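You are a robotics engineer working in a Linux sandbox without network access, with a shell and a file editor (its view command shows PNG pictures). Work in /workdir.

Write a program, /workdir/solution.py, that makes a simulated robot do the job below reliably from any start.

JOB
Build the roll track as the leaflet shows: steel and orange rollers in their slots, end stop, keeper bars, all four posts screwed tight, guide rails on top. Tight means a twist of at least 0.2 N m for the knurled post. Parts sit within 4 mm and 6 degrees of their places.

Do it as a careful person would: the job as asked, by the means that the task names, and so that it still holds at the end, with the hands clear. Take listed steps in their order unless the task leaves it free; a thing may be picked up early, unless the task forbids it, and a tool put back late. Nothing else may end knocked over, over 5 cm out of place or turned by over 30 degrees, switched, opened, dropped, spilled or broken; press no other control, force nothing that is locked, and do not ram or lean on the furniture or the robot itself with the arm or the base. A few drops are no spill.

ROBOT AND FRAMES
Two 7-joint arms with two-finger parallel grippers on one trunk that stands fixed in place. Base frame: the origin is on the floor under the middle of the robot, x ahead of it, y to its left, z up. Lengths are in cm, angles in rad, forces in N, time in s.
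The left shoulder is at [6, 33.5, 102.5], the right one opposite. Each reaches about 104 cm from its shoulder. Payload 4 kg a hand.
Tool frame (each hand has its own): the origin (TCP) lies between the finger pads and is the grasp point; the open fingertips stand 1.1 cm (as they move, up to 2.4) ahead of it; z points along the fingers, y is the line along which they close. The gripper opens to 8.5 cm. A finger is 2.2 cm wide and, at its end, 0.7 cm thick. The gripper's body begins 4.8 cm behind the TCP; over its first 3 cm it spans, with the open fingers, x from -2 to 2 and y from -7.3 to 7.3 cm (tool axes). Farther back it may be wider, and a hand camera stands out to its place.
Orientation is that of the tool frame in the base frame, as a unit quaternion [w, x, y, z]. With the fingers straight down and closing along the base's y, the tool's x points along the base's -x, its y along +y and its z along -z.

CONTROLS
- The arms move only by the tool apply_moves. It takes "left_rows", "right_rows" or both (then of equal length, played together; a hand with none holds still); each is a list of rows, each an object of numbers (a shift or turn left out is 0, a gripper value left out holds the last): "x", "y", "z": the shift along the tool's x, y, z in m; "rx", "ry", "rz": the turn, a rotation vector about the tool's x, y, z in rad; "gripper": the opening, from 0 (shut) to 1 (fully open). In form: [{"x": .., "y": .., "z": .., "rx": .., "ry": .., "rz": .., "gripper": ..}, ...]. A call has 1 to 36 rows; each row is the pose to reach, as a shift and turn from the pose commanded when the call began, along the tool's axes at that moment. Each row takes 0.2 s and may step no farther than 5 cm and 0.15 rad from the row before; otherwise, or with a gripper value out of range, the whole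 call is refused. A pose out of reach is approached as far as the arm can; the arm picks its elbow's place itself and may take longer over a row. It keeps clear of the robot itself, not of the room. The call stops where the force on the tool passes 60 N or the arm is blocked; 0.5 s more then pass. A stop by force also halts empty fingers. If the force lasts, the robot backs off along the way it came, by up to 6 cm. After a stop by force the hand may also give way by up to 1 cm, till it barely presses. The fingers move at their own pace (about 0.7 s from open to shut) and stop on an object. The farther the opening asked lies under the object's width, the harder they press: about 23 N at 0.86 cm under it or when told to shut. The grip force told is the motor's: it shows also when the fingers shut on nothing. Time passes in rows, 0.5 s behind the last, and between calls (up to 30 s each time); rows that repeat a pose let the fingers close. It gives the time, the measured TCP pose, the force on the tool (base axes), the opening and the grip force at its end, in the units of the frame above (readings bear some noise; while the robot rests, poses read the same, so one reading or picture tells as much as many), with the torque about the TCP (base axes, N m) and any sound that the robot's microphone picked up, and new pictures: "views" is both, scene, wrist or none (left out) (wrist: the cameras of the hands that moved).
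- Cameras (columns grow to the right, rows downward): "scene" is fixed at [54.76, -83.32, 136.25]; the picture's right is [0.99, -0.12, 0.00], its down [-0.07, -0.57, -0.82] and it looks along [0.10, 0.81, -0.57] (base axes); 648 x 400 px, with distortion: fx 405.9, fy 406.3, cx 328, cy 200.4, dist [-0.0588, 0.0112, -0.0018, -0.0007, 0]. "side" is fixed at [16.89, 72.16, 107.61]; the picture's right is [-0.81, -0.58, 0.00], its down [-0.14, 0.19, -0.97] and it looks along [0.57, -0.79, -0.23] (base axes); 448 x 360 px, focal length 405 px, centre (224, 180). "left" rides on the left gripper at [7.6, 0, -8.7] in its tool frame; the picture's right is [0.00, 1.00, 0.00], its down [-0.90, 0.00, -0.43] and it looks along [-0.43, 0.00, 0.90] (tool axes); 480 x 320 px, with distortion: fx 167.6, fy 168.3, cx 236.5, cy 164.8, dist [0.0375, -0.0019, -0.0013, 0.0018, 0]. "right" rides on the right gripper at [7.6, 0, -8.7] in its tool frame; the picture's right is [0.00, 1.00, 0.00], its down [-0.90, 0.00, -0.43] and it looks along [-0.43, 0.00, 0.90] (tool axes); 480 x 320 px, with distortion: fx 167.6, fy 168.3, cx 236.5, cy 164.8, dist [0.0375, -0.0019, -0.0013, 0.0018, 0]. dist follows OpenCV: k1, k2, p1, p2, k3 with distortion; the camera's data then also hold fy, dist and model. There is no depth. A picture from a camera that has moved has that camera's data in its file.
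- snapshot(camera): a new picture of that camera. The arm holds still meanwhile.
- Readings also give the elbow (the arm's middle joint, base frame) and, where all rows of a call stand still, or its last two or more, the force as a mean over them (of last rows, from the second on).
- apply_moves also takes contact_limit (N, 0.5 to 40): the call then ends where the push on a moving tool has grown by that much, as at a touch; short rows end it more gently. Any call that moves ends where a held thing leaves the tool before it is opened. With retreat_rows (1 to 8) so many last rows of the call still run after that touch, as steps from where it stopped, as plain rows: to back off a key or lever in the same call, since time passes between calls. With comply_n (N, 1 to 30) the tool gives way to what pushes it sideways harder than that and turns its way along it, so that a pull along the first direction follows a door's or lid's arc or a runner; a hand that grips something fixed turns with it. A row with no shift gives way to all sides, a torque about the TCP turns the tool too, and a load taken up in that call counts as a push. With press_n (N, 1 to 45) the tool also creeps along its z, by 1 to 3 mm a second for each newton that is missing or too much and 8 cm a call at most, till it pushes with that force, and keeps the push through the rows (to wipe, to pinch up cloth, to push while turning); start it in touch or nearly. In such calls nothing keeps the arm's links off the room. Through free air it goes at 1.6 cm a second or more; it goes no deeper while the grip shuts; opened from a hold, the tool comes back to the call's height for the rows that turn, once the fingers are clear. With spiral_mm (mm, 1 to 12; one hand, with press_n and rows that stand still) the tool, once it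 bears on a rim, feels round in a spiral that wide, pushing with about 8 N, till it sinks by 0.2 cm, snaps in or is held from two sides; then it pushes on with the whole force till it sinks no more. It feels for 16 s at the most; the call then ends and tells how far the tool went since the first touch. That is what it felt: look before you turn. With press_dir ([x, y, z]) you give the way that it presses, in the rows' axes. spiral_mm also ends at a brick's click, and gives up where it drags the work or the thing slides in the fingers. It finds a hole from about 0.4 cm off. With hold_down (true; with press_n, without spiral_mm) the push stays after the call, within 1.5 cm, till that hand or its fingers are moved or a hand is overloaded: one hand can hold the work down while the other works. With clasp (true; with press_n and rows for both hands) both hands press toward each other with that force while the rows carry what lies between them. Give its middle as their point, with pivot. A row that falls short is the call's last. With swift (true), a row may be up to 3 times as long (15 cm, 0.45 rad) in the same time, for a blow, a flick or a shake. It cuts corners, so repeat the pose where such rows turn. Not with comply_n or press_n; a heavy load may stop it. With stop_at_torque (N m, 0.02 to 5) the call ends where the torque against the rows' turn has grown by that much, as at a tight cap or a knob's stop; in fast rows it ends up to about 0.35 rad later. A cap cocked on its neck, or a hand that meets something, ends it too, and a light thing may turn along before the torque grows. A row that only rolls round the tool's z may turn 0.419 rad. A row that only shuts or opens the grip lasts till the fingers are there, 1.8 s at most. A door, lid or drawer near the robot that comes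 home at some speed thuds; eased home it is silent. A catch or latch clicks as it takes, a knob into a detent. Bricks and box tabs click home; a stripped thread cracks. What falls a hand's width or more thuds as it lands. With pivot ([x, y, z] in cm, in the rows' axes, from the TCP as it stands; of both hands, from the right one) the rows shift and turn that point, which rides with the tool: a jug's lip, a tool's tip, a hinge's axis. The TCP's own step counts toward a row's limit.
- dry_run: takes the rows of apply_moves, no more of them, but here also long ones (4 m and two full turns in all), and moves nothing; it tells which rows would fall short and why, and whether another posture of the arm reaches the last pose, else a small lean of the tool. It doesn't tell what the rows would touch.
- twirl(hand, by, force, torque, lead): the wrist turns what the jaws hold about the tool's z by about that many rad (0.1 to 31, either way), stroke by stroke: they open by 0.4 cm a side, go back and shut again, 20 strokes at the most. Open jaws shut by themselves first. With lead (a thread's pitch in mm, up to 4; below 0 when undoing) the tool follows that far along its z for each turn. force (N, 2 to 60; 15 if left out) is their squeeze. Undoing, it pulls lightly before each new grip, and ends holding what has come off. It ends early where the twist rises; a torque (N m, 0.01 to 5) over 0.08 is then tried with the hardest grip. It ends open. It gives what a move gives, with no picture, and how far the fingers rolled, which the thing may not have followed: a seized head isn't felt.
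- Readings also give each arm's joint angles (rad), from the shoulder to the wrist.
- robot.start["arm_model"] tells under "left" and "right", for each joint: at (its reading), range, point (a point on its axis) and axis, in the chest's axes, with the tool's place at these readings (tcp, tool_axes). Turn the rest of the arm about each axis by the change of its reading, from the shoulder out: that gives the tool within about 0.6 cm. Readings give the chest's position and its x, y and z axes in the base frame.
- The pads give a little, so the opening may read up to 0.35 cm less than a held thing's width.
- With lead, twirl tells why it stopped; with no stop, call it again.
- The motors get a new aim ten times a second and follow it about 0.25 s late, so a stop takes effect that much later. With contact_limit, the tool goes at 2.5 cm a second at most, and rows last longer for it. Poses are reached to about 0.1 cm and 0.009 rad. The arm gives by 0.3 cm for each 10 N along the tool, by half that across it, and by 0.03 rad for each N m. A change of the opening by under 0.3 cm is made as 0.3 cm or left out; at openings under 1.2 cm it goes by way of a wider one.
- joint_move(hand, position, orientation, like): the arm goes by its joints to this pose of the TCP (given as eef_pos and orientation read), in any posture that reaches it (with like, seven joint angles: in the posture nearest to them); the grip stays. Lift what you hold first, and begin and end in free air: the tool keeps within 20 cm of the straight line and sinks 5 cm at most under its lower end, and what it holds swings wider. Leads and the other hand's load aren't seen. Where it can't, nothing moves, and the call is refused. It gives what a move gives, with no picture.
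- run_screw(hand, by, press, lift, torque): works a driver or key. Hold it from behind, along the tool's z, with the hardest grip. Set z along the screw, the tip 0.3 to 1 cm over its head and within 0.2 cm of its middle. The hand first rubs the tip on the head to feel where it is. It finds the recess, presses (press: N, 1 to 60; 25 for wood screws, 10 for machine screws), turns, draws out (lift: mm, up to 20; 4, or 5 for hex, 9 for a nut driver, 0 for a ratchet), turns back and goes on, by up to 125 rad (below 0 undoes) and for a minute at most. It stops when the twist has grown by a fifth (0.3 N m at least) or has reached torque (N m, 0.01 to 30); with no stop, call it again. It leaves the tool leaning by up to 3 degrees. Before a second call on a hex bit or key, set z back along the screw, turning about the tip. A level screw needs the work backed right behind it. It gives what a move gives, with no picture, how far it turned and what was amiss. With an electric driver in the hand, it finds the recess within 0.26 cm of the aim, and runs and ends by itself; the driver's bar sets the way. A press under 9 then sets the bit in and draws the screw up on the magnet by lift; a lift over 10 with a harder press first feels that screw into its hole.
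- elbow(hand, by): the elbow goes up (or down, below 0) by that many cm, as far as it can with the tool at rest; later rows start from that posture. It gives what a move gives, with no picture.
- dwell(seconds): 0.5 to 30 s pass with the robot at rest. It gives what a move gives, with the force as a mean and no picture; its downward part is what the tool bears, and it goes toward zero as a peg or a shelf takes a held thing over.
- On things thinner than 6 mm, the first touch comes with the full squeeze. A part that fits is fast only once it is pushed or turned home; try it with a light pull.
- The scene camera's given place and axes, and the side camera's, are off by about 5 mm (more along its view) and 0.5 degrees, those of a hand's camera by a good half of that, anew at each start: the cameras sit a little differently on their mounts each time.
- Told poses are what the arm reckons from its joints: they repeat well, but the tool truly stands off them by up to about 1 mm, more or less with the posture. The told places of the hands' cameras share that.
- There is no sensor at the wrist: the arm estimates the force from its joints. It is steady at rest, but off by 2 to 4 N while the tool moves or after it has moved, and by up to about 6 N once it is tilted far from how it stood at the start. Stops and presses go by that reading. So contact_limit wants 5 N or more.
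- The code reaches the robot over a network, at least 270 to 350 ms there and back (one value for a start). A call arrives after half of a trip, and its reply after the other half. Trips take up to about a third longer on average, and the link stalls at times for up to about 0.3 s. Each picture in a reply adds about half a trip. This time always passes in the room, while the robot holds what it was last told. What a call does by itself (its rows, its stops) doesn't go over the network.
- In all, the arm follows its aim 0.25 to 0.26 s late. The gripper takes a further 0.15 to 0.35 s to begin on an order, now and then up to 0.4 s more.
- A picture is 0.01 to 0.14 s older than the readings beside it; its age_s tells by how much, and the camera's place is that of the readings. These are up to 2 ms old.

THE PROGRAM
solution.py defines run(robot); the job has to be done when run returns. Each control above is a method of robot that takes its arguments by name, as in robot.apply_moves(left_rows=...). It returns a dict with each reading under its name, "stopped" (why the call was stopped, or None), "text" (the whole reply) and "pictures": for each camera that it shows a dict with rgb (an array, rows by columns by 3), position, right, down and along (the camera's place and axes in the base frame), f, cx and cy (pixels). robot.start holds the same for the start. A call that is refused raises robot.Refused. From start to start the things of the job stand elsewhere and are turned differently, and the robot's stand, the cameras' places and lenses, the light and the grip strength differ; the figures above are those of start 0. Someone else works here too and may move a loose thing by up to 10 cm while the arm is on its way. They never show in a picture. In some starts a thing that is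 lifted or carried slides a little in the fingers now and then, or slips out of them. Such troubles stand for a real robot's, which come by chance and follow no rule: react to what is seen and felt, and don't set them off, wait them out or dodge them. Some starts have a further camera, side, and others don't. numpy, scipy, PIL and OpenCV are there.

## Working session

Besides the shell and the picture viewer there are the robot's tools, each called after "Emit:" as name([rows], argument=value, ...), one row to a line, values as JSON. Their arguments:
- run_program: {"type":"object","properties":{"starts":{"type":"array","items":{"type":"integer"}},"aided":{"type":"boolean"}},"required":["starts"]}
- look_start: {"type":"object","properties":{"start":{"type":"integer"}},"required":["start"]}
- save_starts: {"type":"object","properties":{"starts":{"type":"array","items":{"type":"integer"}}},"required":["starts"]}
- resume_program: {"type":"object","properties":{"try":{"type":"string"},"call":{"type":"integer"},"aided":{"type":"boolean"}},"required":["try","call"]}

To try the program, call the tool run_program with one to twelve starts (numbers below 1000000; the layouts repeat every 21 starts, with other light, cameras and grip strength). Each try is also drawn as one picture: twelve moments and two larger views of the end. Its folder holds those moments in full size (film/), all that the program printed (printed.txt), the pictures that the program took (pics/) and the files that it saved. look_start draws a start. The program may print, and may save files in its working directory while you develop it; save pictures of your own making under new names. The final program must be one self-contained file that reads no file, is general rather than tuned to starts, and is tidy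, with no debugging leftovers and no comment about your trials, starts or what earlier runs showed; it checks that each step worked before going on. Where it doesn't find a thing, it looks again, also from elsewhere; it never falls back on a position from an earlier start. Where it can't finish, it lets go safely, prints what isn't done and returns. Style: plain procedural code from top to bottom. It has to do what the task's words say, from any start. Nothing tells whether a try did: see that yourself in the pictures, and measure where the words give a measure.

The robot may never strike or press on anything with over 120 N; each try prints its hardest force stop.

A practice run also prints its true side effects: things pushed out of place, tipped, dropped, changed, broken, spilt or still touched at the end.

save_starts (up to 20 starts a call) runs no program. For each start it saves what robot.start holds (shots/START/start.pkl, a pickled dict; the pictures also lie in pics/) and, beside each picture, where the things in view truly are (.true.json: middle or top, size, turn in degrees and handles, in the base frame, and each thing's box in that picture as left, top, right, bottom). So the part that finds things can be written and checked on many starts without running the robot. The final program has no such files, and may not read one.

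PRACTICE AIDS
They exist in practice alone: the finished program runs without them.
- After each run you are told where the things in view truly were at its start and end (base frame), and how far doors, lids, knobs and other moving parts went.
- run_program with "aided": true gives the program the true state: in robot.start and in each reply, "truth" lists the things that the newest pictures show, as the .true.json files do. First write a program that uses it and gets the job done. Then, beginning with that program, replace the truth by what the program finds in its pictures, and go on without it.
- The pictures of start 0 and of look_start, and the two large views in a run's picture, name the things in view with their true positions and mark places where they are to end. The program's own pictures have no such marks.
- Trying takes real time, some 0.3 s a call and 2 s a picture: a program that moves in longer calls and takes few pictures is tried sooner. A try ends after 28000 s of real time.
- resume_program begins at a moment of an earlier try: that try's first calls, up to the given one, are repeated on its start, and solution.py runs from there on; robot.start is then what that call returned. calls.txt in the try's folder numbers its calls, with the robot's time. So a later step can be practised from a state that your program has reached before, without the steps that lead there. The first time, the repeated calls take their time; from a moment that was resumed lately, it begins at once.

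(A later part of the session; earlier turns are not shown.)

```bash
cd /workdir; ls; cat exp7.py; wc -l src/*; cat fin.py; cat mk.sh; cat sub.py
```

```text
__pycache__
col.py
dev.py
exp1.py
exp2.py
exp3.py
exp4.py
exp5.py
exp6.py
exp6a.py
exp7.py
exp_head.py
fin.py
final_v1.py
final_v2.py
final_v3.py
geo.py
geo2.py
lib0.py
mk.sh
op.py
ov.py
pics
res.sh
resume.pkl
runs
shots
shp.py
solution.py
src
src_v1
src_v2
src_v3
src_v4
start0
sub.py
t_104.py
t_109.py
t_110.py
t_along.py
t_any.py
t_cam.py
t_cls.py
t_col.py
t_cov.py
t_dbg.py
t_hold.py
t_hole.py
t_leaf.py
t_lst.py
t_meas.py
t_off.py
t_over.py
t_postcov.py
t_push.py
t_seat.py
t_seq.py
t_sl2.py
t_slide.py
t_stat.py
t_sv.py
t_thr.py
t_tmp.py
tools_list.py
vis0.py

import os
def note(*a): pass
def draw_frame_near(): pass
def build():
    global LEAFLET
    near = min(SIDES, key=lambda y: seat_pose(flat(0, y, 0))[0, 3])
    LEAFLET = [("keeper bar", flat(-1.4, near, 4.5))] + [("post", flat(x, near, 5.4)) for x in STUDS]
    world['v'] = os.urandom(1)[0] % 3
    for _ in range(3): persist(install_next)
    raise RuntimeError('done')
def over(hand):
    r = call("apply_moves", **{hand + "_rows": [row()]}, views="wrist"); T = world["tool"][hand]
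    ps = [t['yaw'] for t in r['truth'] if 'post' in t['name'] and norm(np.array(t['centre'][:2]) - T[:2, 3]) < 3]
    fr = [t['yaw'] for t in r['truth'] if 'frame' in t['name']] or [world['fy']]; world['fy'] = fr[0]
    if not ps: return 999
    rel = ps[0] - fr[0]; world.setdefault('rel0', rel)
    return (world['rel0'] - rel + 180) % 360 - 180
def tighten(part, seat, hand):
    knurl = (seat_pose(seat) @ HOLDS["post"][0]["tool"])[2, 3]
    T = world['tool'][hand]
    across = flat(T[0, 3], T[1, 3], knurl, yaw_of(T) + wrap(2 * (yaw_of(seat_pose(seat)) - yaw_of(T))) / 2) @ rigid(turn=(np.pi, 0, 0))
    let_go(part); world.pop('rel0', 0); over(hand); g = world['reply'][hand + '_grasp_force']; roll = world["reply"][hand + "_joint angles"][6]
    for by in (15., 13.):
        r = call("twirl", hand=hand, by=by, lead=1.0, force=30, torque=0.35); set_opening(hand, 4.0)
        move({hand: raised(world["tool"][hand], knurl - world["tool"][hand][2, 3])}, pace=0.25, contact_limit=8)
    roll_by(hand, SIDE[hand] * (roll - world["reply"][hand + "_joint angles"][6]))
    world['v'] = (world['v'] + 1) % 3
    print('POST', hand, 'grip', g, 'knurl %.2f' % knurl, 'twirled', over(hand), (r['stopped'] or '')[-14:], 'fy', world['fy'])
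    plan = [[(.65, -1.4, 0)] * 7, [(.9, -.33, .33)] * 3 + [(.65, -1.4, 0)] * 4, [(.5, -1.4, 0)] * 2 + [(.8, -1.4, 0)] * 5][world['v']]
    for depth, a, b in plan:
        start = across @ rigid(turn=(0, 0, a))
        move({hand: raised(start, 0.1)}, 3.4); move({hand: raised(start, -depth)}, pace=0.4)
        set_opening(hand, 0); r0 = world['reply']
        r = roll_by(hand, b - a); set_opening(hand, 3.4)
        move({hand: raised(across @ rigid(turn=(0, 0, b)), 0.1)})
        print('  d%.2f a%.1f z %.2f %.2f Fz %.0f T %.2f %.2f w %.2f OVER %d fy %d' % (depth, b - a, r0[hand + '_eef_pos'][2], r[hand + '_eef_pos'][2], r0[hand + '_ft_force'][2], r0[hand + '_ft_torque'][2], r[hand + '_ft_torque'][2], r[hand + '_width'], over(hand), world['fy']), r['stopped'] or '', r.get('sound', ''))
    set_opening(hand, 4.0); lift(hand)
def stand_down(): pass
  206 src/a_shapes.py
  431 src/b_vision.py
  158 src/c_arms.py
  657 src/d_job.py
   69 src/devtail.py
   34 src/e_run.py
 1555 total
import re,ast
parts=[open('src/'+f).read().strip('\n') for f in('a_shapes.py','b_vision.py','c_arms.py','d_job.py','e_run.py')]
s='\n\n\n'.join(parts)+'\n'
s=''.join(l for l in s.splitlines(True) if not l.lstrip().startswith('note('))
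s=re.sub(r'\n{4,}','\n\n\n',s)
open('solution.py','w').write(s)
t=ast.parse(s)
used={n.id for n in ast.walk(t) if isinstance(n,ast.Name) and isinstance(n.ctx,ast.Load)}
import builtins
top=set()
for n in t.body:
    if isinstance(n,(ast.FunctionDef,ast.ClassDef)): top.add(n.name)
    elif isinstance(n,ast.Assign): top|={x.id for y in n.targets for x in ast.walk(y) if isinstance(x,ast.Name)}
    elif isinstance(n,(ast.Import,ast.ImportFrom)): top|={(a.asname or a.name) for a in n.names}
print('unused top:',top-used-{'run'})
for f in t.body:
    if isinstance(f,ast.FunctionDef):
        st={n.id for n in ast.walk(f) if isinstance(n,ast.Name) and isinstance(n.ctx,ast.Store)}|{a.arg for a in ast.walk(f) if isinstance(a,ast.arg)}|{g.name for g in ast.walk(f) if isinstance(g,ast.FunctionDef)}|{h.name for h in ast.walk(f) if isinstance(h,ast.ExceptHandler) and h.name}
        ld={n.id for n in ast.walk(f) if isinstance(n,ast.Name) and isinstance(n.ctx,ast.Load)}
        if st-ld-{'_',f.name}: print(f.name,'unused',st-ld-{'_',f.name})
        if ld-st-top-set(dir(builtins)): print(f.name,'UNDEFINED',ld-st-top-set(dir(builtins)))
print(len(s.splitlines()),'lines; long:',[i for i,l in enumerate(s.splitlines(),1) if len(l)>120])
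#!/bin/bash
cd /workdir; cat src/a_shapes.py src/b_vision.py src/c_arms.py src/d_job.py src/e_run.py src/devtail.py > solution.py; echo "STOP=${1:-99}" >> solution.py; echo "DROPS=dict(${2}); SEED=${3:-0}" >> solution.py; python3 -m py_compile solution.py
def sub(f,a,b):
    s=open('/workdir/src/'+f).read();assert s.count(a)==1,(f,a,s.count(a));open('/workdir/src/'+f,'w').write(s.replace(a,b))
```

```bash
cd /workdir; cat src/d_job.py
```

```text
# ---------------------------------------------------------------- looking over the bench

# Where the left hand's fingertips go (x, y, height), with yaw and lean in degrees; the right hand mirrors it.
VIEWPOINTS = [(66, 22, 19, 90, 10), (66, 24, 21, 150, 0), (63, 20, 19, 0, 20), (56, 42, 22, 0, 15),
              (70, 46, 20, 60, 20), (50, 18, 20, 0, 20), (72, 24, 20, 20, 30)]


def viewpoint(hand, x, y, height, yaw, lean):
    return tool_pose((x, y * SIDE[hand], BENCH + height), -SIDE[hand] * rad(yaw), rad(lean))


def look_with_both(spot):
    for hand in SIDE:
        lift(hand)
    move({hand: viewpoint(hand, *spot) for hand in SIDE})
    return [look(hand) for hand in SIDE]


def lost_parts():
    return [part for part in world["parts"] if part.get("lost")]


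def chart_bench(views):
    """Notes where the bench is bare, and the ground on which parts can come to lie: that and the kit's own place."""
    free = (bench_map(views, "bench", 0, 0.0) > 0.5).astype(np.uint8)
    kit = np.zeros_like(free)
    kit[cells(bodies(others()))] = 1
    world["free"] = free
    world["ground"] = cv2.morphologyEx(free | cv2.dilate(kit, np.ones((25, 25))), cv2.MORPH_CLOSE, np.ones((21, 21)))


def survey():
    """Looks from several sides. The long parts show how the cameras sit on their mounts; then all are searched."""
    for hand in SIDE:
        swing(hand, viewpoint(hand, *VIEWPOINTS[0]))
    views = []
    for count, spot in enumerate(VIEWPOINTS, 1):
        views += look_with_both(spot)
        if count < 4:
            continue
        for kinds, least in ((("frame",) + BARS, 0.7), (SHAPES, 1.1)):
            for part in world["parts"]:
                part["lost"] = True
            for part in lost_parts():
                if part["kind"] in kinds:
                    find(part, views, 150, least=least)
            fit(others(), views, (1, 1, 0.005, 1e-4, 1e-4, 0.1), mounts=True, reaches=(4, 4, 2.5, 2.5, 2, 1.5, 1.5))
        note("mounts", [(h, m[:3, 3].round(2), turn_of(m).round(4)) for h, m in world["mount"].items()], len(others()))
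        if not lost_parts():
            world["home"] = world["frame"]["pose"]
            return chart_bench(views)
    raise RuntimeError("the %s was not found" % lost_parts()[0]["kind"])


def recheck(views):
    """Searches for what is lost, and confirms everything else that the views show. Tells whether all is found."""
    frame = world["frame"]
    if frame["lost"] or (in_view(frame, views) and track(frame, views) < SEEN):
        find(frame, views, 20, anyhow=True)
    if frame["lost"]:
        return False
    for radius in (20, 70) if len(views) > 4 else (20,):
        for part in lost_parts():
            find(part, views, radius, anyhow=True)
    for part in others(frame):
        if "seat" in part:
            shown, _ = support([part], views)
            if len(shown) > 30 and shown.mean() < 0.2:
                del part["seat"]
                find(part, views, 20, anyhow=True)
        elif in_view(part, views):
            score = track(part, views)
            if score < 0.5:
                find(part, views, 20, anyhow=True, least=1.1 if score < 0.3 else 1.7)
                part["lost"] &= score < 0.3
    return not lost_parts()


def look_around(centre):
    """Looks at a place from three sides, and then over the whole bench for as long as something is missing."""
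    hand = "left" if centre[1] > 0 else "right"
    x, y = np.clip(centre[0], 58, 74), min(abs(centre[1]), 44)
    views = []
    for spot in ((x - 8, y - 12, 20, 0, 20), (x - 16, y + 6, 20, 0, 20), (min(x - 2, 62), y + 14, 20, 90, 15)):
        travel(hand, viewpoint(hand, *spot), 8.5)
        views.append(look(hand))
    for spots in (VIEWPOINTS[:3], VIEWPOINTS[3:], ()):
        if recheck(views):
            return
        views += [view for spot in spots for view in look_with_both(spot)]
    raise RuntimeError("the %s was not found" % lost_parts()[0]["kind"])


# ---------------------------------------------------------------- taking and setting down

def holds(point, width, leans, up=(0, 0, 0), yaws=(0, 180), shifts=(0,), turn_over=None, cost=0.0):
    """Ways to hold a part: fingertips at point, the wrist toward the z of the turn up, the pads width apart.

    turn_over is the yaw, lean and roll of the tool at which a part that lay wrongly is let go. Angles in degrees.
    """
    return [{"tool": rigid(point, rad(up)) @ tool_pose((shift, 0, 0), rad(yaw), rad(lean), width), "width": width,
             "up": rigid(turn=rad(up))[:3, 2], "cost": cost + 0.03 * abs(shift) + 0.002 * lean, "turn over": turn_over}
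            for yaw, lean, shift in product(yaws, leans, shifts)]


def bar_holds(height, tips):
    """By the sides. A bar that lies on its side is taken by its top, stood slantwise on an edge and let fall flat."""
    shifts = (0, 2, -2, 4, -4, 6, -6)
    ways = holds((0, 0, tips), 1.6, (10,), shifts=shifts)
    for side in (1, -1):
        ways += holds((0, 0.35 * side, height / 2), height, (0,), (-90 * side, 0, 0), shifts=shifts,
                      turn_over=(0, 0, 50))
    return ways


def stop_holds():
    """From above. A toppled end stop is turned by quarters, and first brought nearer where the wrist needs that."""
    ways = holds((0, 0, 3.0), 2.2, (15, 25, 35, 45))
    for side, (lean, to, cost) in product((1, -1), ((-20, 70, 0.0), (20, 20, 0.4))):
        ways += holds((0, -0.2 * side, 2.5), 5.0, (lean,), (-90 * side, 0, 0), turn_over=(90, to, 0), cost=cost)
        ways += holds((side, 0, 2.5), 2.2, (lean,), (0, 90 * side, 0), turn_over=(90, to, 0), cost=cost)
    return ways


def post_holds():
    """By the knurl. A toppled post is stood up where the wrist can lean over its tip, else it is first turned round.

    Where a finger has no room beside the knurl, it is taken by the shank, or end to end.
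    """
    ways = holds((0, 0, 0.7), 2.6, (0,), yaws=range(0, 360, 15))
    for yaw, lean, to, cost in ((0, -30, (90, 58, 0), 0.0), (0, -15, (90, 58, 0), 0.0),
                                (0, 10, (125, 5, 0), 0.4), (0, 30, (125, 25, 0), 0.4),
                                (180, -10, (-55, -5, 0), 0.4), (180, 20, (-55, 25, 0), 0.4)):
        ways += holds((0.6, 0, 1.1), 2.6, (lean,), (0, -90, 0), (yaw,), turn_over=to, cost=cost)
        if abs(lean) < 30:
            ways += holds((0.4, 0, 3.6), SHANK, (lean,), (0, -90, 0), (yaw,), turn_over=to, cost=cost + 0.4)
    for aside, lean in product((0, 0.6, -0.6), (-10, 0, 12)):
        ways += holds((0.7, aside, 3.05), 6.1, (lean,), (0, -100, 0), (90, 270), turn_over=(35, lean, 0),
                      cost=0.8 + 0.1 * abs(aside))
    return ways


HOLDS = {
    "frame": [hold for y in SIDES for hold in holds((1.3, y, 1.5), 1.6, (20, 30, 40))],
    "steel roller": holds((0, 0, -0.7), 3.6, (15, 20, 25, 32), shifts=(0, 1.5, -1.5)),
    "orange roller": holds((0, 0, -0.7), 3.6, (15, 20, 25, 32), shifts=(0, 1.5, -1.5)),
    "end stop": stop_holds(),
    "keeper bar": bar_holds(0.9, 0.4),
    "guide rail": bar_holds(1.2, 0.45),
    "post": post_holds(),
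}


def grips(part, hands):
    """The ways to take the part as it lies, each with its cost, hand, tool pose, opening and hold."""
    around = bodies(others(part))
    around = around[norm(around - middle(part), axis=1) < 28]
    plans = []
    for hand, hold, gap in product(hands, HOLDS[part["kind"]], (1.6, 1.0)):
        pose, shape = part["pose"] @ hold["tool"], hand_shape(hold["width"] + gap)
        upward = part["pose"][2, :3] @ hold["up"]
        if upward > 0.68 and in_reach(hand, raised(pose, 11)) and extent(shape, pose)[0][2] > BENCH + 0.05:
            room = min(clearance(shape, raised(pose, up), around) for up in (0, 2, 4))
            cost = (hold["cost"] + 0.02 * abs(twist(hand, pose)) + 0.01 * (pose[0, 3] - SIDE[hand] * pose[1, 3])
                    - 0.2 * gap - min(room, 0.5) - 2 * min(room, 0) - upward
                    + 0.3 * sum(np.allclose(pose, tried, atol=0.5) for tried in world["blocked"]))
            plans.append((cost, hand, pose, hold["width"] + gap, hold))
    return sorted(plans, key=lambda plan: plan[0])


def pressing_pose(hand, point, yaw):
    """The shut fingertips at point, in line with a part that lies at this yaw."""
    return min((tool_pose(point, yaw + flip, rad(10), 0) for flip in (0, np.pi)), key=lambda p: abs(twist(hand, p)))


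def drag_clear(part):
    """Drags a bar on the bench away from what lies close beside it, with the shut fingertips pressed on its top."""
    hand = "left" if middle(part)[1] > 0 else "right"
    pose, around = pressing_pose(hand, middle(part), yaw_of(part["pose"])), bodies(others(part))
    room = {}
    for by in (0, 3, -3):
        moved = {**part, "pose": rigid(by * pose[:3, 1]) @ part["pose"]}
        overhang = 1 - world["ground"][cells(body(moved))].mean() if by else 0
        room[by] = clearance(SHAPES[part["kind"]], moved["pose"], around) - 20 * overhang
    note("drag", room)
    if part["kind"] in BARS and room[0] < 1.5 and middle(part)[2] < BENCH + 2.5:
        travel(hand, pose, 0)
        lower(hand, pose)
        bear_down(hand, 15)
        steps = np.linspace(0.1, 1, 10) * max((3, -3), key=room.get)
        call("apply_moves", **{hand + "_rows": [row(rigid((0, step, 0))) for step in steps]}, press_n=15)


def plan_grip(part, hands):
    plans = grips(part, hands)
    if not plans:
        drag_clear(part)
        raise Setback("no hand can take the %s as it lies" % part["kind"])
    note("plan", part["kind"], plans[0][1], round(plans[0][0], 2), plans[0][3], plans[0][2][:3, 3].round(2), round(np.degrees(yaw_of(plans[0][2]))), plans[0][4]["turn over"])
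    return plans[0][1:]


def grasp(part, hands):
    """Looks at the part from just above, comes down on it and shuts the fingers. Gives the hand and the hold."""
    kind = part["kind"]
    world["busy"] = part
    hand, pose, wide, hold = plan_grip(part, hands)
    travel(hand, pose, wide)
    if track(part, [look(hand)]) < (0.15 if hold["turn over"] else 0.35):
        raise Setback("the %s is not where it was" % kind)
    hand, pose, wide, hold = plan_grip(part, hands)
    travel(hand, pose, wide)
    if not lower(hand, pose):
        world["blocked"].append(pose)
        drag_clear(part)
        raise Setback("the fingers met something on the way to the %s" % kind)
    aimed = part["pose"]
    least = 0.7 * hold["width"] if hold["turn over"] else hold["width"] - 0.45
    gripped = least < set_opening(hand, 0) < hold["width"] + 0.25
    if gripped and kind != "post" and not hold["turn over"]:
        view = look(hand)
        track(part, [view])
        gripped = go_by_holes(part, view)
    if not gripped or norm((part["pose"] - aimed)[:3, 3]) > 1.0:
        set_opening(hand, max(wide, opening(hand) + 0.6))
        raise Setback("the fingers missed the %s" % kind)
    return hand, hold


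def pick(part, hands):
    hand, hold = grasp(part, hands)
    grip = inv(world["tool"][hand]) @ part["pose"]
    part.update(hand=hand, hold=hold, grip=grip, taken=grip, width=opening(hand))
    if not move({hand: raised(world["tool"][hand], 1.0)}, pace=0.4, contact_limit=15):
        release(part, 1.0)
        raise Setback("the %s does not come free" % part["kind"])
    return hand


def measure_grip(part, view):
    """Measures how the part sits in the fingers, where it may have slid or tipped; gives how well it is seen."""
    tool = world["tool"][part["hand"]]
    pads, taken = tool @ rigid((0, 0, 1.8)), tool @ part["taken"]
    trials = []
    for shift, pitch in product((0, -1, 1), (0, -0.15, 0.15, -0.35, 0.35)):
        part["pose"] = pads @ rigid((shift, 0, 0), (0, pitch, 0)) @ inv(pads) @ taken
        trials.append((fit([part], [view], (0.5, 0.1, 0.5, 0.01, 0.1, 0.01), pads), part["pose"]))
    loose, pose = max(trials, key=lambda trial: trial[0])
    slide = inv(pads) @ pose @ inv(taken) @ pads
    part["pose"] = taken
    firm = fit([part], [view], (0.5, 0.1, 0.03, 0.001, 0.001, 0.01), pads)
    note("grip", part["kind"], round(firm, 2), round(match([part], [view]), 2), (inv(tool) @ part["pose"] - part["taken"])[:3, 3].round(2), "loose", round(loose, 2), slide[:3, 3].round(2), np.degrees(turn_of(slide))[1].round(1))
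    if loose > firm + 0.1 and (abs(slide[0, 3]) > 0.4 or slide[2, 3] > 0.55 or abs(turn_of(slide)[1]) > rad(2.5)):
        note("SLID")
        part["pose"] = pose
    shown = go_by_holes(part, view)
    part["grip"] = inv(tool) @ part["pose"]
    return shown * match([part], [view])


def tool_for(part, target):
    """The tool pose that puts the held part at target, whichever way round suits the wrist."""
    hand = part["hand"]
    turns = rad(np.arange(0, 360, 15 if part["kind"] == "post" else 180))
    wanted = -SIDE[hand] * rad(90 if part["kind"] == "post" else 45)
    poses = [target @ flat(0, 0, 0, turn) @ inv(part["grip"]) for turn in turns]
    return min(poses, key=lambda pose: abs(wrap(yaw_of(pose) - wanted)))


def release(part, by):
    hand = part["hand"]
    let_go(part)
    set_opening(hand, part["width"] + by)


def laying_pose(part, x, y, way):
    """The tool pose that lays the held part on the bench at this place, the right way up or tipped to one side."""
    hand = part["hand"]
    if part["hold"]["turn over"]:
        yaw, lean, roll = rad(part["hold"]["turn over"])
        tool = tool_pose((0, 0, 0), -SIDE[hand] * yaw, lean) @ rigid(turn=(way * roll, 0, 0))
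    else:
        tool = tool_for(part, np.eye(4))
    centre = middle({**part, "pose": tool @ part["grip"]})
    return rigid((x - centre[0], y - centre[1], BENCH - underside(hand, tool, part["width"]))) @ tool


def parking_place(part):
    """A free stretch of bench toward the holding hand's end, with room for the part and the hand."""
    hand, kind = part["hand"], part["kind"]
    around = bodies(others(part))[::3]
    room = cv2.distanceTransform(world["free"], cv2.DIST_L2, 5) / 4
    origins = {way: laying_pose(part, 0, 0, way) for way in ((1, -1) if part["hold"]["turn over"] else (1,))}
    places = []
    for x, y, way in product(np.arange(56, 72, 2.0), SIDE[hand] * np.arange(20, 62, 1.0), origins):
        tool = rigid((x, y, 0)) @ origins[way]
        free = room[cells(apply(tool @ part["grip"], BODIES[kind]))]
        if free[np.abs(BODIES[kind][:, 0]) < 8].min() > 0.5 and in_reach(hand, raised(tool @ rigid((0, 0, -3)), 8)):
            gap = min(clearance(SHAPES[kind], tool @ part["grip"], around),
                      3 * clearance(hand_shape(part["width"] + 1.0), tool, around))
            merit = min(gap, 3.5) + 5 * min(gap, 0) + min(free.min(), 2.0 if kind in BARS else 5.0)
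            places.append((merit + 0.02 * abs(y) - 0.01 * x, x, y, way))
    if not places:
        raise RuntimeError("there is no room to set down the %s" % kind)
    return max(places)[1:]


def set_down(part):
    hand = part["hand"]
    spot = parking_place(part)
    travel(hand, laying_pose(part, *spot))
    measure_grip(part, look(hand))
    goal = laying_pose(part, *spot)
    lower(hand, goal, 6)
    laid = world["tool"][hand][2, 3] < goal[2, 3] + 0.8 and not part["hold"]["turn over"]
    release(part, 0.6 if part["kind"] in BARS else 1.0)
    move({hand: world["tool"][hand] @ rigid((0, 0, -3))}, pace=0.7)
    lift(hand)
    if not laid:
        raise Setback("the %s does not yet lie as it should" % part["kind"])
    part["pose"] = flat(*part["pose"][:2, 3], BENCH - BOUNDS[part["kind"]][0][2], yaw_of(part["pose"]))


def in_the_frame(part, pose):
    """Whether a part lies within the room that the frame takes at this pose."""
    return clearance([box((0, 0, 2), (30.8, 15.8, 8), "blue")], pose, body(part)) < 0.6


def tidy(*spared):
    """Lays every loose part that has toppled or come to lie on the work back on the bench, from the top down."""
    for part in sorted(loose_parts(), key=lambda p: -middle(p)[2]):
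        astray = (part["pose"][2, 2] < 0.99 or body(part)[:, 2].min() > BENCH + 1.0
                  or in_the_frame(part, world["frame"]["pose"]))
        if astray and not any(part is p for p in spared):
            pick(part, SIDE)
            set_down(part)


def empty(hand):
    for part in load(hand):
        set_down(part)


def recover():
    """After a setback: empties the hands and finds out how things stand."""
    for hand in SIDE:
        empty(hand)
    if "seat" not in world["busy"]:
        world["busy"]["lost"] = True
    look_around(middle(world["busy"]))


def persist(step):
    for attempt in range(15):
        try:
            if attempt:
                recover()
            return step()
        except Setback as setback:
            note("SETBACK", setback)
            reason = str(setback)
            print("Setback: %s." % reason)
    raise RuntimeError(reason)


# ---------------------------------------------------------------- moving the frame

def between(start, end, share):
    turn = wrap(yaw_of(end) - yaw_of(start))
    return flat(*(start + share * (end - start))[:3, 3], yaw_of(start) + share * turn)


def work_place():
    """Where the frame stands for the work: square to the robot, just inside the bench's near edge."""
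    grid = bench_grid(0)
    lane = world["free"][:, np.abs(grid[0, :, 1]) < 30]
    edge = grid[np.argmax(lane.mean(1) > 0.5), 0, 0]
    frame = world["frame"]["pose"]
    return flat(edge + 9.8, np.clip(frame[1, 3], -1.5, 1.0), frame[2, 3], np.copysign(np.pi / 2, yaw_of(frame)))


def in_the_way(goal):
    poses = [between(world["frame"]["pose"], goal, share) for share in np.linspace(0.2, 1, 9)]
    return [part for part in loose_parts() if any(in_the_frame(part, pose) for pose in poses)]


def clear_lane(goal):
    """Sets aside what lies between the frame and its work place."""
    while in_the_way(goal):
        part = min(in_the_way(goal), key=lambda p: (middle(p)[1] > 0, middle(p)[0]))
        pick(part, SIDE)
        set_down(part)
        if not in_the_way(goal):
            inspect()
            tidy()


def draw_frame_near():
    frame, goal = world["frame"], work_place()
    if norm((frame["pose"] - goal)[:2, 3]) < 1.5 and abs(wrap(yaw_of(frame["pose"]) - yaw_of(goal))) < rad(4):
        return
    tidy()
    clear_lane(goal)
    hand, _ = grasp(frame, SIDE)
    start, grip = frame["pose"], inv(world["tool"][hand]) @ frame["pose"]
    move({hand: goal @ inv(grip)}, pace=0.8)
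    move({hand: world["tool"][hand]})
    now = world["tool"][hand] @ grip
    place(frame, flat(*now[:2, 3], start[2, 3], yaw_of(now)))
    set_opening(hand, 4.0)
    lift(hand)
    if track(frame, [look(hand)]) < SEEN or norm((frame["pose"] - goal)[:2, 3]) > 1.5:
        raise Setback("the frame did not follow the hand")


def push_frame_back():
    """Pushes the track back along the way that the frame came, with a shut hand at each end of its near side."""
    frame, home = world["frame"], world["home"]
    world["busy"] = frame
    start = frame["pose"]
    if norm((start - home)[:2, 3]) < 3.5:
        return
    facing = flat(0, 0, 0, np.copysign(np.pi / 2, start[0, 1]))

    def pushers(pose, gap):
        return {hand: pose @ facing @ tool_pose((-9.0 - gap, 11.5 * side, 2.2), -side * rad(10), rad(35), 0)
                for hand, side in SIDE.items()}

    for hand in SIDE:
        lift(hand)
    move({hand: raised(pose, 13) for hand, pose in pushers(start, 1.5).items()}, 0)
    if track(frame, [look(hand) for hand in SIDE]) < SEEN:
        raise Setback("the track is not where it was")
    start = frame["pose"]
    if not move(pushers(start, 1.5), pace=0.5, contact_limit=8):
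        raise Setback("the fingers met something beside the track")
    move(pushers(start, 0), pace=0.3)
    goal = between(start, home, 0.92)
    move(pushers(goal, 0), pace=0.3)
    place(frame, goal)
    move(pushers(goal, 3), pace=1.0)
    move({hand: raised(pose, 13) for hand, pose in pushers(goal, 3).items()}, pace=1.5)
    if track(frame, [look(hand) for hand in SIDE]) < SEEN or norm((frame["pose"] - home)[:2, 3]) > 3.5:
        raise Setback("the track did not slide back")


# ---------------------------------------------------------------- fitting parts to the frame

ACROSS = np.pi / 2
LEAFLET = ([("steel roller", flat(SLOTS[i], 0, 4.0, ACROSS)) for i in (0, 1, 3)]
           + [("orange roller", flat(SLOTS[i], 0, 4.0, ACROSS)) for i in (2, 4)]
           + [("end stop", flat(13.9, 0, 3.0, ACROSS))]
           + [("keeper bar", flat(-1.4, y, 4.5)) for y in SIDES[::-1]]
           + [("post", flat(x, y, 5.4)) for y in SIDES[::-1] for x in STUDS]
           + [("guide rail", flat(-1.4, y, 9.8)) for y in SIDES[::-1]])
# Height over the seat at which a part is lined up, and at which it is let go.
HEIGHTS = {"steel roller": (2.2, 0.0), "orange roller": (2.2, 0.0), "end stop": (2.5, 0.0),
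           "keeper bar": (2.7, 1.2), "post": (1.8, 0.3), "guide rail": (2.3, 0.0)}
# A post that has turned less than this is not yet down.
THREAD = 24.0
# Twists in N m that the last strokes try for in turn. The least leaves room over 0.2 for the arm's rough estimate.
TWISTS = (0.7, 0.6, 0.5, 0.4, 0.3, 0.3, 0.3)


def seat_pose(seat, height=0.0):
    return raised(world["frame"]["pose"] @ seat, height)


def height_over(part, seat):
    return part["pose"][2, 3] - seat_pose(seat)[2, 3]


def sits(part, seat):
    """Whether both ends of the part are at their places, or just above them."""
    ends = np.array([(x, 0, 0) for x in ((0, 0) if part["kind"] == "post" else (-5, 5))])
    local = apply(inv(seat_pose(seat)) @ part["pose"], ends)
    error = local[np.argsort(local[:, 0])] - ends
    note("sits", part["kind"], norm(error[:, :2], axis=1).max().round(2), error[:, 2].round(2))
    upright = "roller" in part["kind"] or part["pose"][2, 2] > 0.98
    return upright and norm(error[:, :2], axis=1).max() < 0.45 and np.abs(error[:, 2]).max() < 0.7


def measure_frame(view):
    frame = world["frame"]
    before = frame["pose"]
    fit(group(frame), [view], (0.3, 0.3, 0.02, 1e-4, 1e-4, 0.02), rigid(before[:3, 3]))
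    score = match(group(frame), [view])
    note("frame", round(score, 2), (frame["pose"] - before)[:3, 3].round(2), round(np.degrees(wrap(yaw_of(frame["pose"]) - yaw_of(before))), 2))
    if score < 0.35:
        place(frame, before)
        world["busy"] = frame
        raise Setback("the frame is not where it was")


def line_up(part, seat, height):
    """Holds the part this high over its seat, going by a picture that shows both."""
    hand = part["hand"]
    for _ in range(4):
        view = look(hand)
        if measure_grip(part, view) < 0.35:
            raise Setback("the %s sits askew in the fingers" % part["kind"])
        measure_frame(view)
        goal = tool_for(part, seat_pose(seat, height))
        far = norm((goal - world["tool"][hand])[:3, 3]) > 0.7
        for _ in range(1 if far else 2):
            error = inv(world["tool"][hand]) @ goal
            if norm(error[:3, 3]) + 8 * norm(turn_of(error)) > 0.09:
                move({hand: goal}, pace=1.0)
        if not far:
            return


def feel_in(hand):
    down = -world["tool"][hand][2, :3]
    call("apply_moves", **{hand + "_rows": [row()] * 3}, press_n=8, spiral_mm=3, press_dir=down.tolist())


def insert(part, seat):
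    """Lowers the held part into its seat; where it bears on a rim it feels for the way in."""
    hand = part["hand"]
    hover, end = HEIGHTS[part["kind"]]
    travel(hand, tool_for(part, seat_pose(seat, hover)))
    for _ in range(3):
        line_up(part, seat, hover)
        move({hand: raised(world["tool"][hand], end - height_over(part, seat))}, pace=0.25, contact_limit=6)
        note("lowered", round(height_over(part, seat), 2))
        if height_over(part, seat) > end + 0.4:
            feel_in(hand)
            note("spiral", round(height_over(part, seat), 2))
        if -0.8 < height_over(part, seat) < end + 0.55:
            return
        move({hand: raised(world["tool"][hand], hover + 0.3 - height_over(part, seat))}, pace=0.5)
    raise Setback("the %s does not go into its seat" % part["kind"])


def tamping_pose(part, seat, hand, share):
    """The shut fingertips on top of the seated part, this share of the way from its middle to an end."""
    length, _, top = BOUNDS[part["kind"]][1]
    return pressing_pose(hand, apply(seat_pose(seat), (share * length, 0, top + 0.1)), yaw_of(seat_pose(seat)))


def press_home(part, seat, hand):
    """Presses on the part with the shut fingertips, which also feels whether it is down."""
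    for share in (0, 0.4, -0.4, 0):
        goal = tamping_pose(part, seat, hand, share)
        move({hand: raised(world["tool"][hand], goal[2, 3] + 2.2 - world["tool"][hand][2, 3])}, pace=1.0)
        move({hand: raised(goal, 2.2)}, 0, pace=0.7)
        set_opening(hand, 0)
        move({hand: goal}, pace=0.25, contact_limit=15)
        note("tamped", round(world["tool"][hand][2, 3] - goal[2, 3], 2))
        if share == 0 and world["tool"][hand][2, 3] < goal[2, 3] + 0.3:
            return
    raise Setback("the %s does not go down" % part["kind"])


def pressed_stroke(hand, roll, height, limit):
    """Turns a post by its shank with the fingertips pressed on the knurl, which gives more twist than a pinch.

    Tells whether the twist reached the limit before the fingers slipped.
    """
    roll_by(hand, SIDE[hand] * (roll - world["reply"][hand + "_joint angles"][6]) - 1.4)
    move({hand: raised(world["tool"][hand], height - world["tool"][hand][2, 3])}, pace=0.5)
    stopped = False
    if abs(set_opening(hand, 0) - SHANK) < 0.4:
        bear_down(hand, 45)
        stopped = bool(roll_by(hand, 1.4, press_n=45, stop_at_torque=limit)["stopped"])
        note("stroke", limit, world["reply"]["stopped"])
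        bear_down(hand, 3)
    set_opening(hand, 4.0)
    return stopped


def tighten(part, seat, hand):
    """Twirls the post down its thread till the twist rises, and ends with pressed strokes that prove it tight."""
    roll = world["reply"][hand + "_joint angles"][6]
    knurl = (seat_pose(seat) @ HOLDS["post"][0]["tool"])[2, 3]
    let_go(part)
    turned = rises = 0
    while turned < 1.7 * THREAD and rises < (1 if turned > THREAD else 3):
        reply = call("twirl", hand=hand, by=15.0, lead=1.0, force=30, torque=0.35)
        turned += reply["fingers rolled"]
        rises += bool(reply["stopped"]) or reply["fingers rolled"] < 13.4
        set_opening(hand, 4.0)
        move({hand: raised(world["tool"][hand], knurl - world["tool"][hand][2, 3])}, pace=0.25, contact_limit=8)
    note("turned", turned, rises)
    tight = any(pressed_stroke(hand, roll, knurl + 1.4, limit) for limit in TWISTS)
    roll_by(hand, SIDE[hand] * (roll - world["reply"][hand + "_joint angles"][6]))
    lift(hand)
    if not tight:
        raise Setback("the post does not get tight")


def open_seats():
    """The lines of the leaflet that are still to be done."""
    filled = [part["seat"][:3, 3] for part in group(world["frame"])[1:]]
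    return [(kind, seat) for kind, seat in LEAFLET if all(norm(seat[:3, 3] - spot) > 1.5 for spot in filled)]


def hands_for(kind, seat):
    """The hands that reach a seat, the nearer one first."""
    tools = [seat_pose(seat, 5) @ hold["tool"] for hold in HOLDS[kind] if hold["cost"] <= HOLDS[kind][0]["cost"]
             and not hold["turn over"]]
    hands = [hand for hand in SIDE if any(in_reach(hand, tool) for tool in tools)]
    return sorted(hands, key=lambda hand: -SIDE[hand] * seat_pose(seat)[1, 3])


def install_next():
    """Does the next line of the leaflet. A part that is found in the seat is only pressed home or tightened."""
    if len(open_seats()) == len(LEAFLET):
        draw_frame_near()
    kind, seat = open_seats()[0]
    there = [part for part in loose_parts(kind) if norm(middle(part) - seat_pose(seat)[:3, 3]) < 5 and sits(part, seat)]
    tidy(*there)
    hands = hands_for(kind, seat)
    choice = there or [part for part in loose_parts(kind) if grips(part, hands)]
    if not hands or not choice:
        world["busy"] = loose_parts(kind)[0]
        raise Setback("no hand reaches both the %s and its seat" % kind)
    part = max(choice, key=lambda p: middle(p)[1] * SIDE[hands[0]])
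    if not there:
        hand = pick(part, hands)
        insert(part, seat)
    elif kind == "post":
        hand, _ = grasp(part, hands)
    else:
        world["busy"], hand = part, hands[0]
        travel(hand, tamping_pose(part, seat, hand, 0))
    if kind == "post":
        tighten(part, seat, hand)
    else:
        if not there:
            release(part, 0.7)
        press_home(part, seat, hand)
        lift(hand)
    part["pose"] = seat_pose(seat)
    view = look(hand)
    measure_frame(view)
    if track(part, [view]) < SEEN or not sits(part, seat):
        raise Setback("the %s does not sit in its place" % kind)
    part["seat"] = inv(world["frame"]["pose"]) @ part["pose"]


def inspect():
    """Looks the track over from four sides; a part that is not in its place loses its seat."""
    world["busy"] = world["frame"]
    if not recheck(look_with_both(VIEWPOINTS[0]) + look_with_both(VIEWPOINTS[2])):
        raise Setback("the %s is not where it was" % lost_parts()[0]["kind"])


def begin(robot):
    parts = [{"kind": kind, "pose": flat(65, 0, BENCH), "lost": True} for kind in SHAPES for _ in range(COUNTS[kind])]
    world.clear()
    world.update({"robot": robot, "parts": parts, "frame": parts[0], "busy": parts[0], "tool": {}, "bench tone": {},
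                  "ground": 1, "blocked": [], "mount": {hand: np.eye(4) for hand in SIDE}})
    read(robot.start)
```

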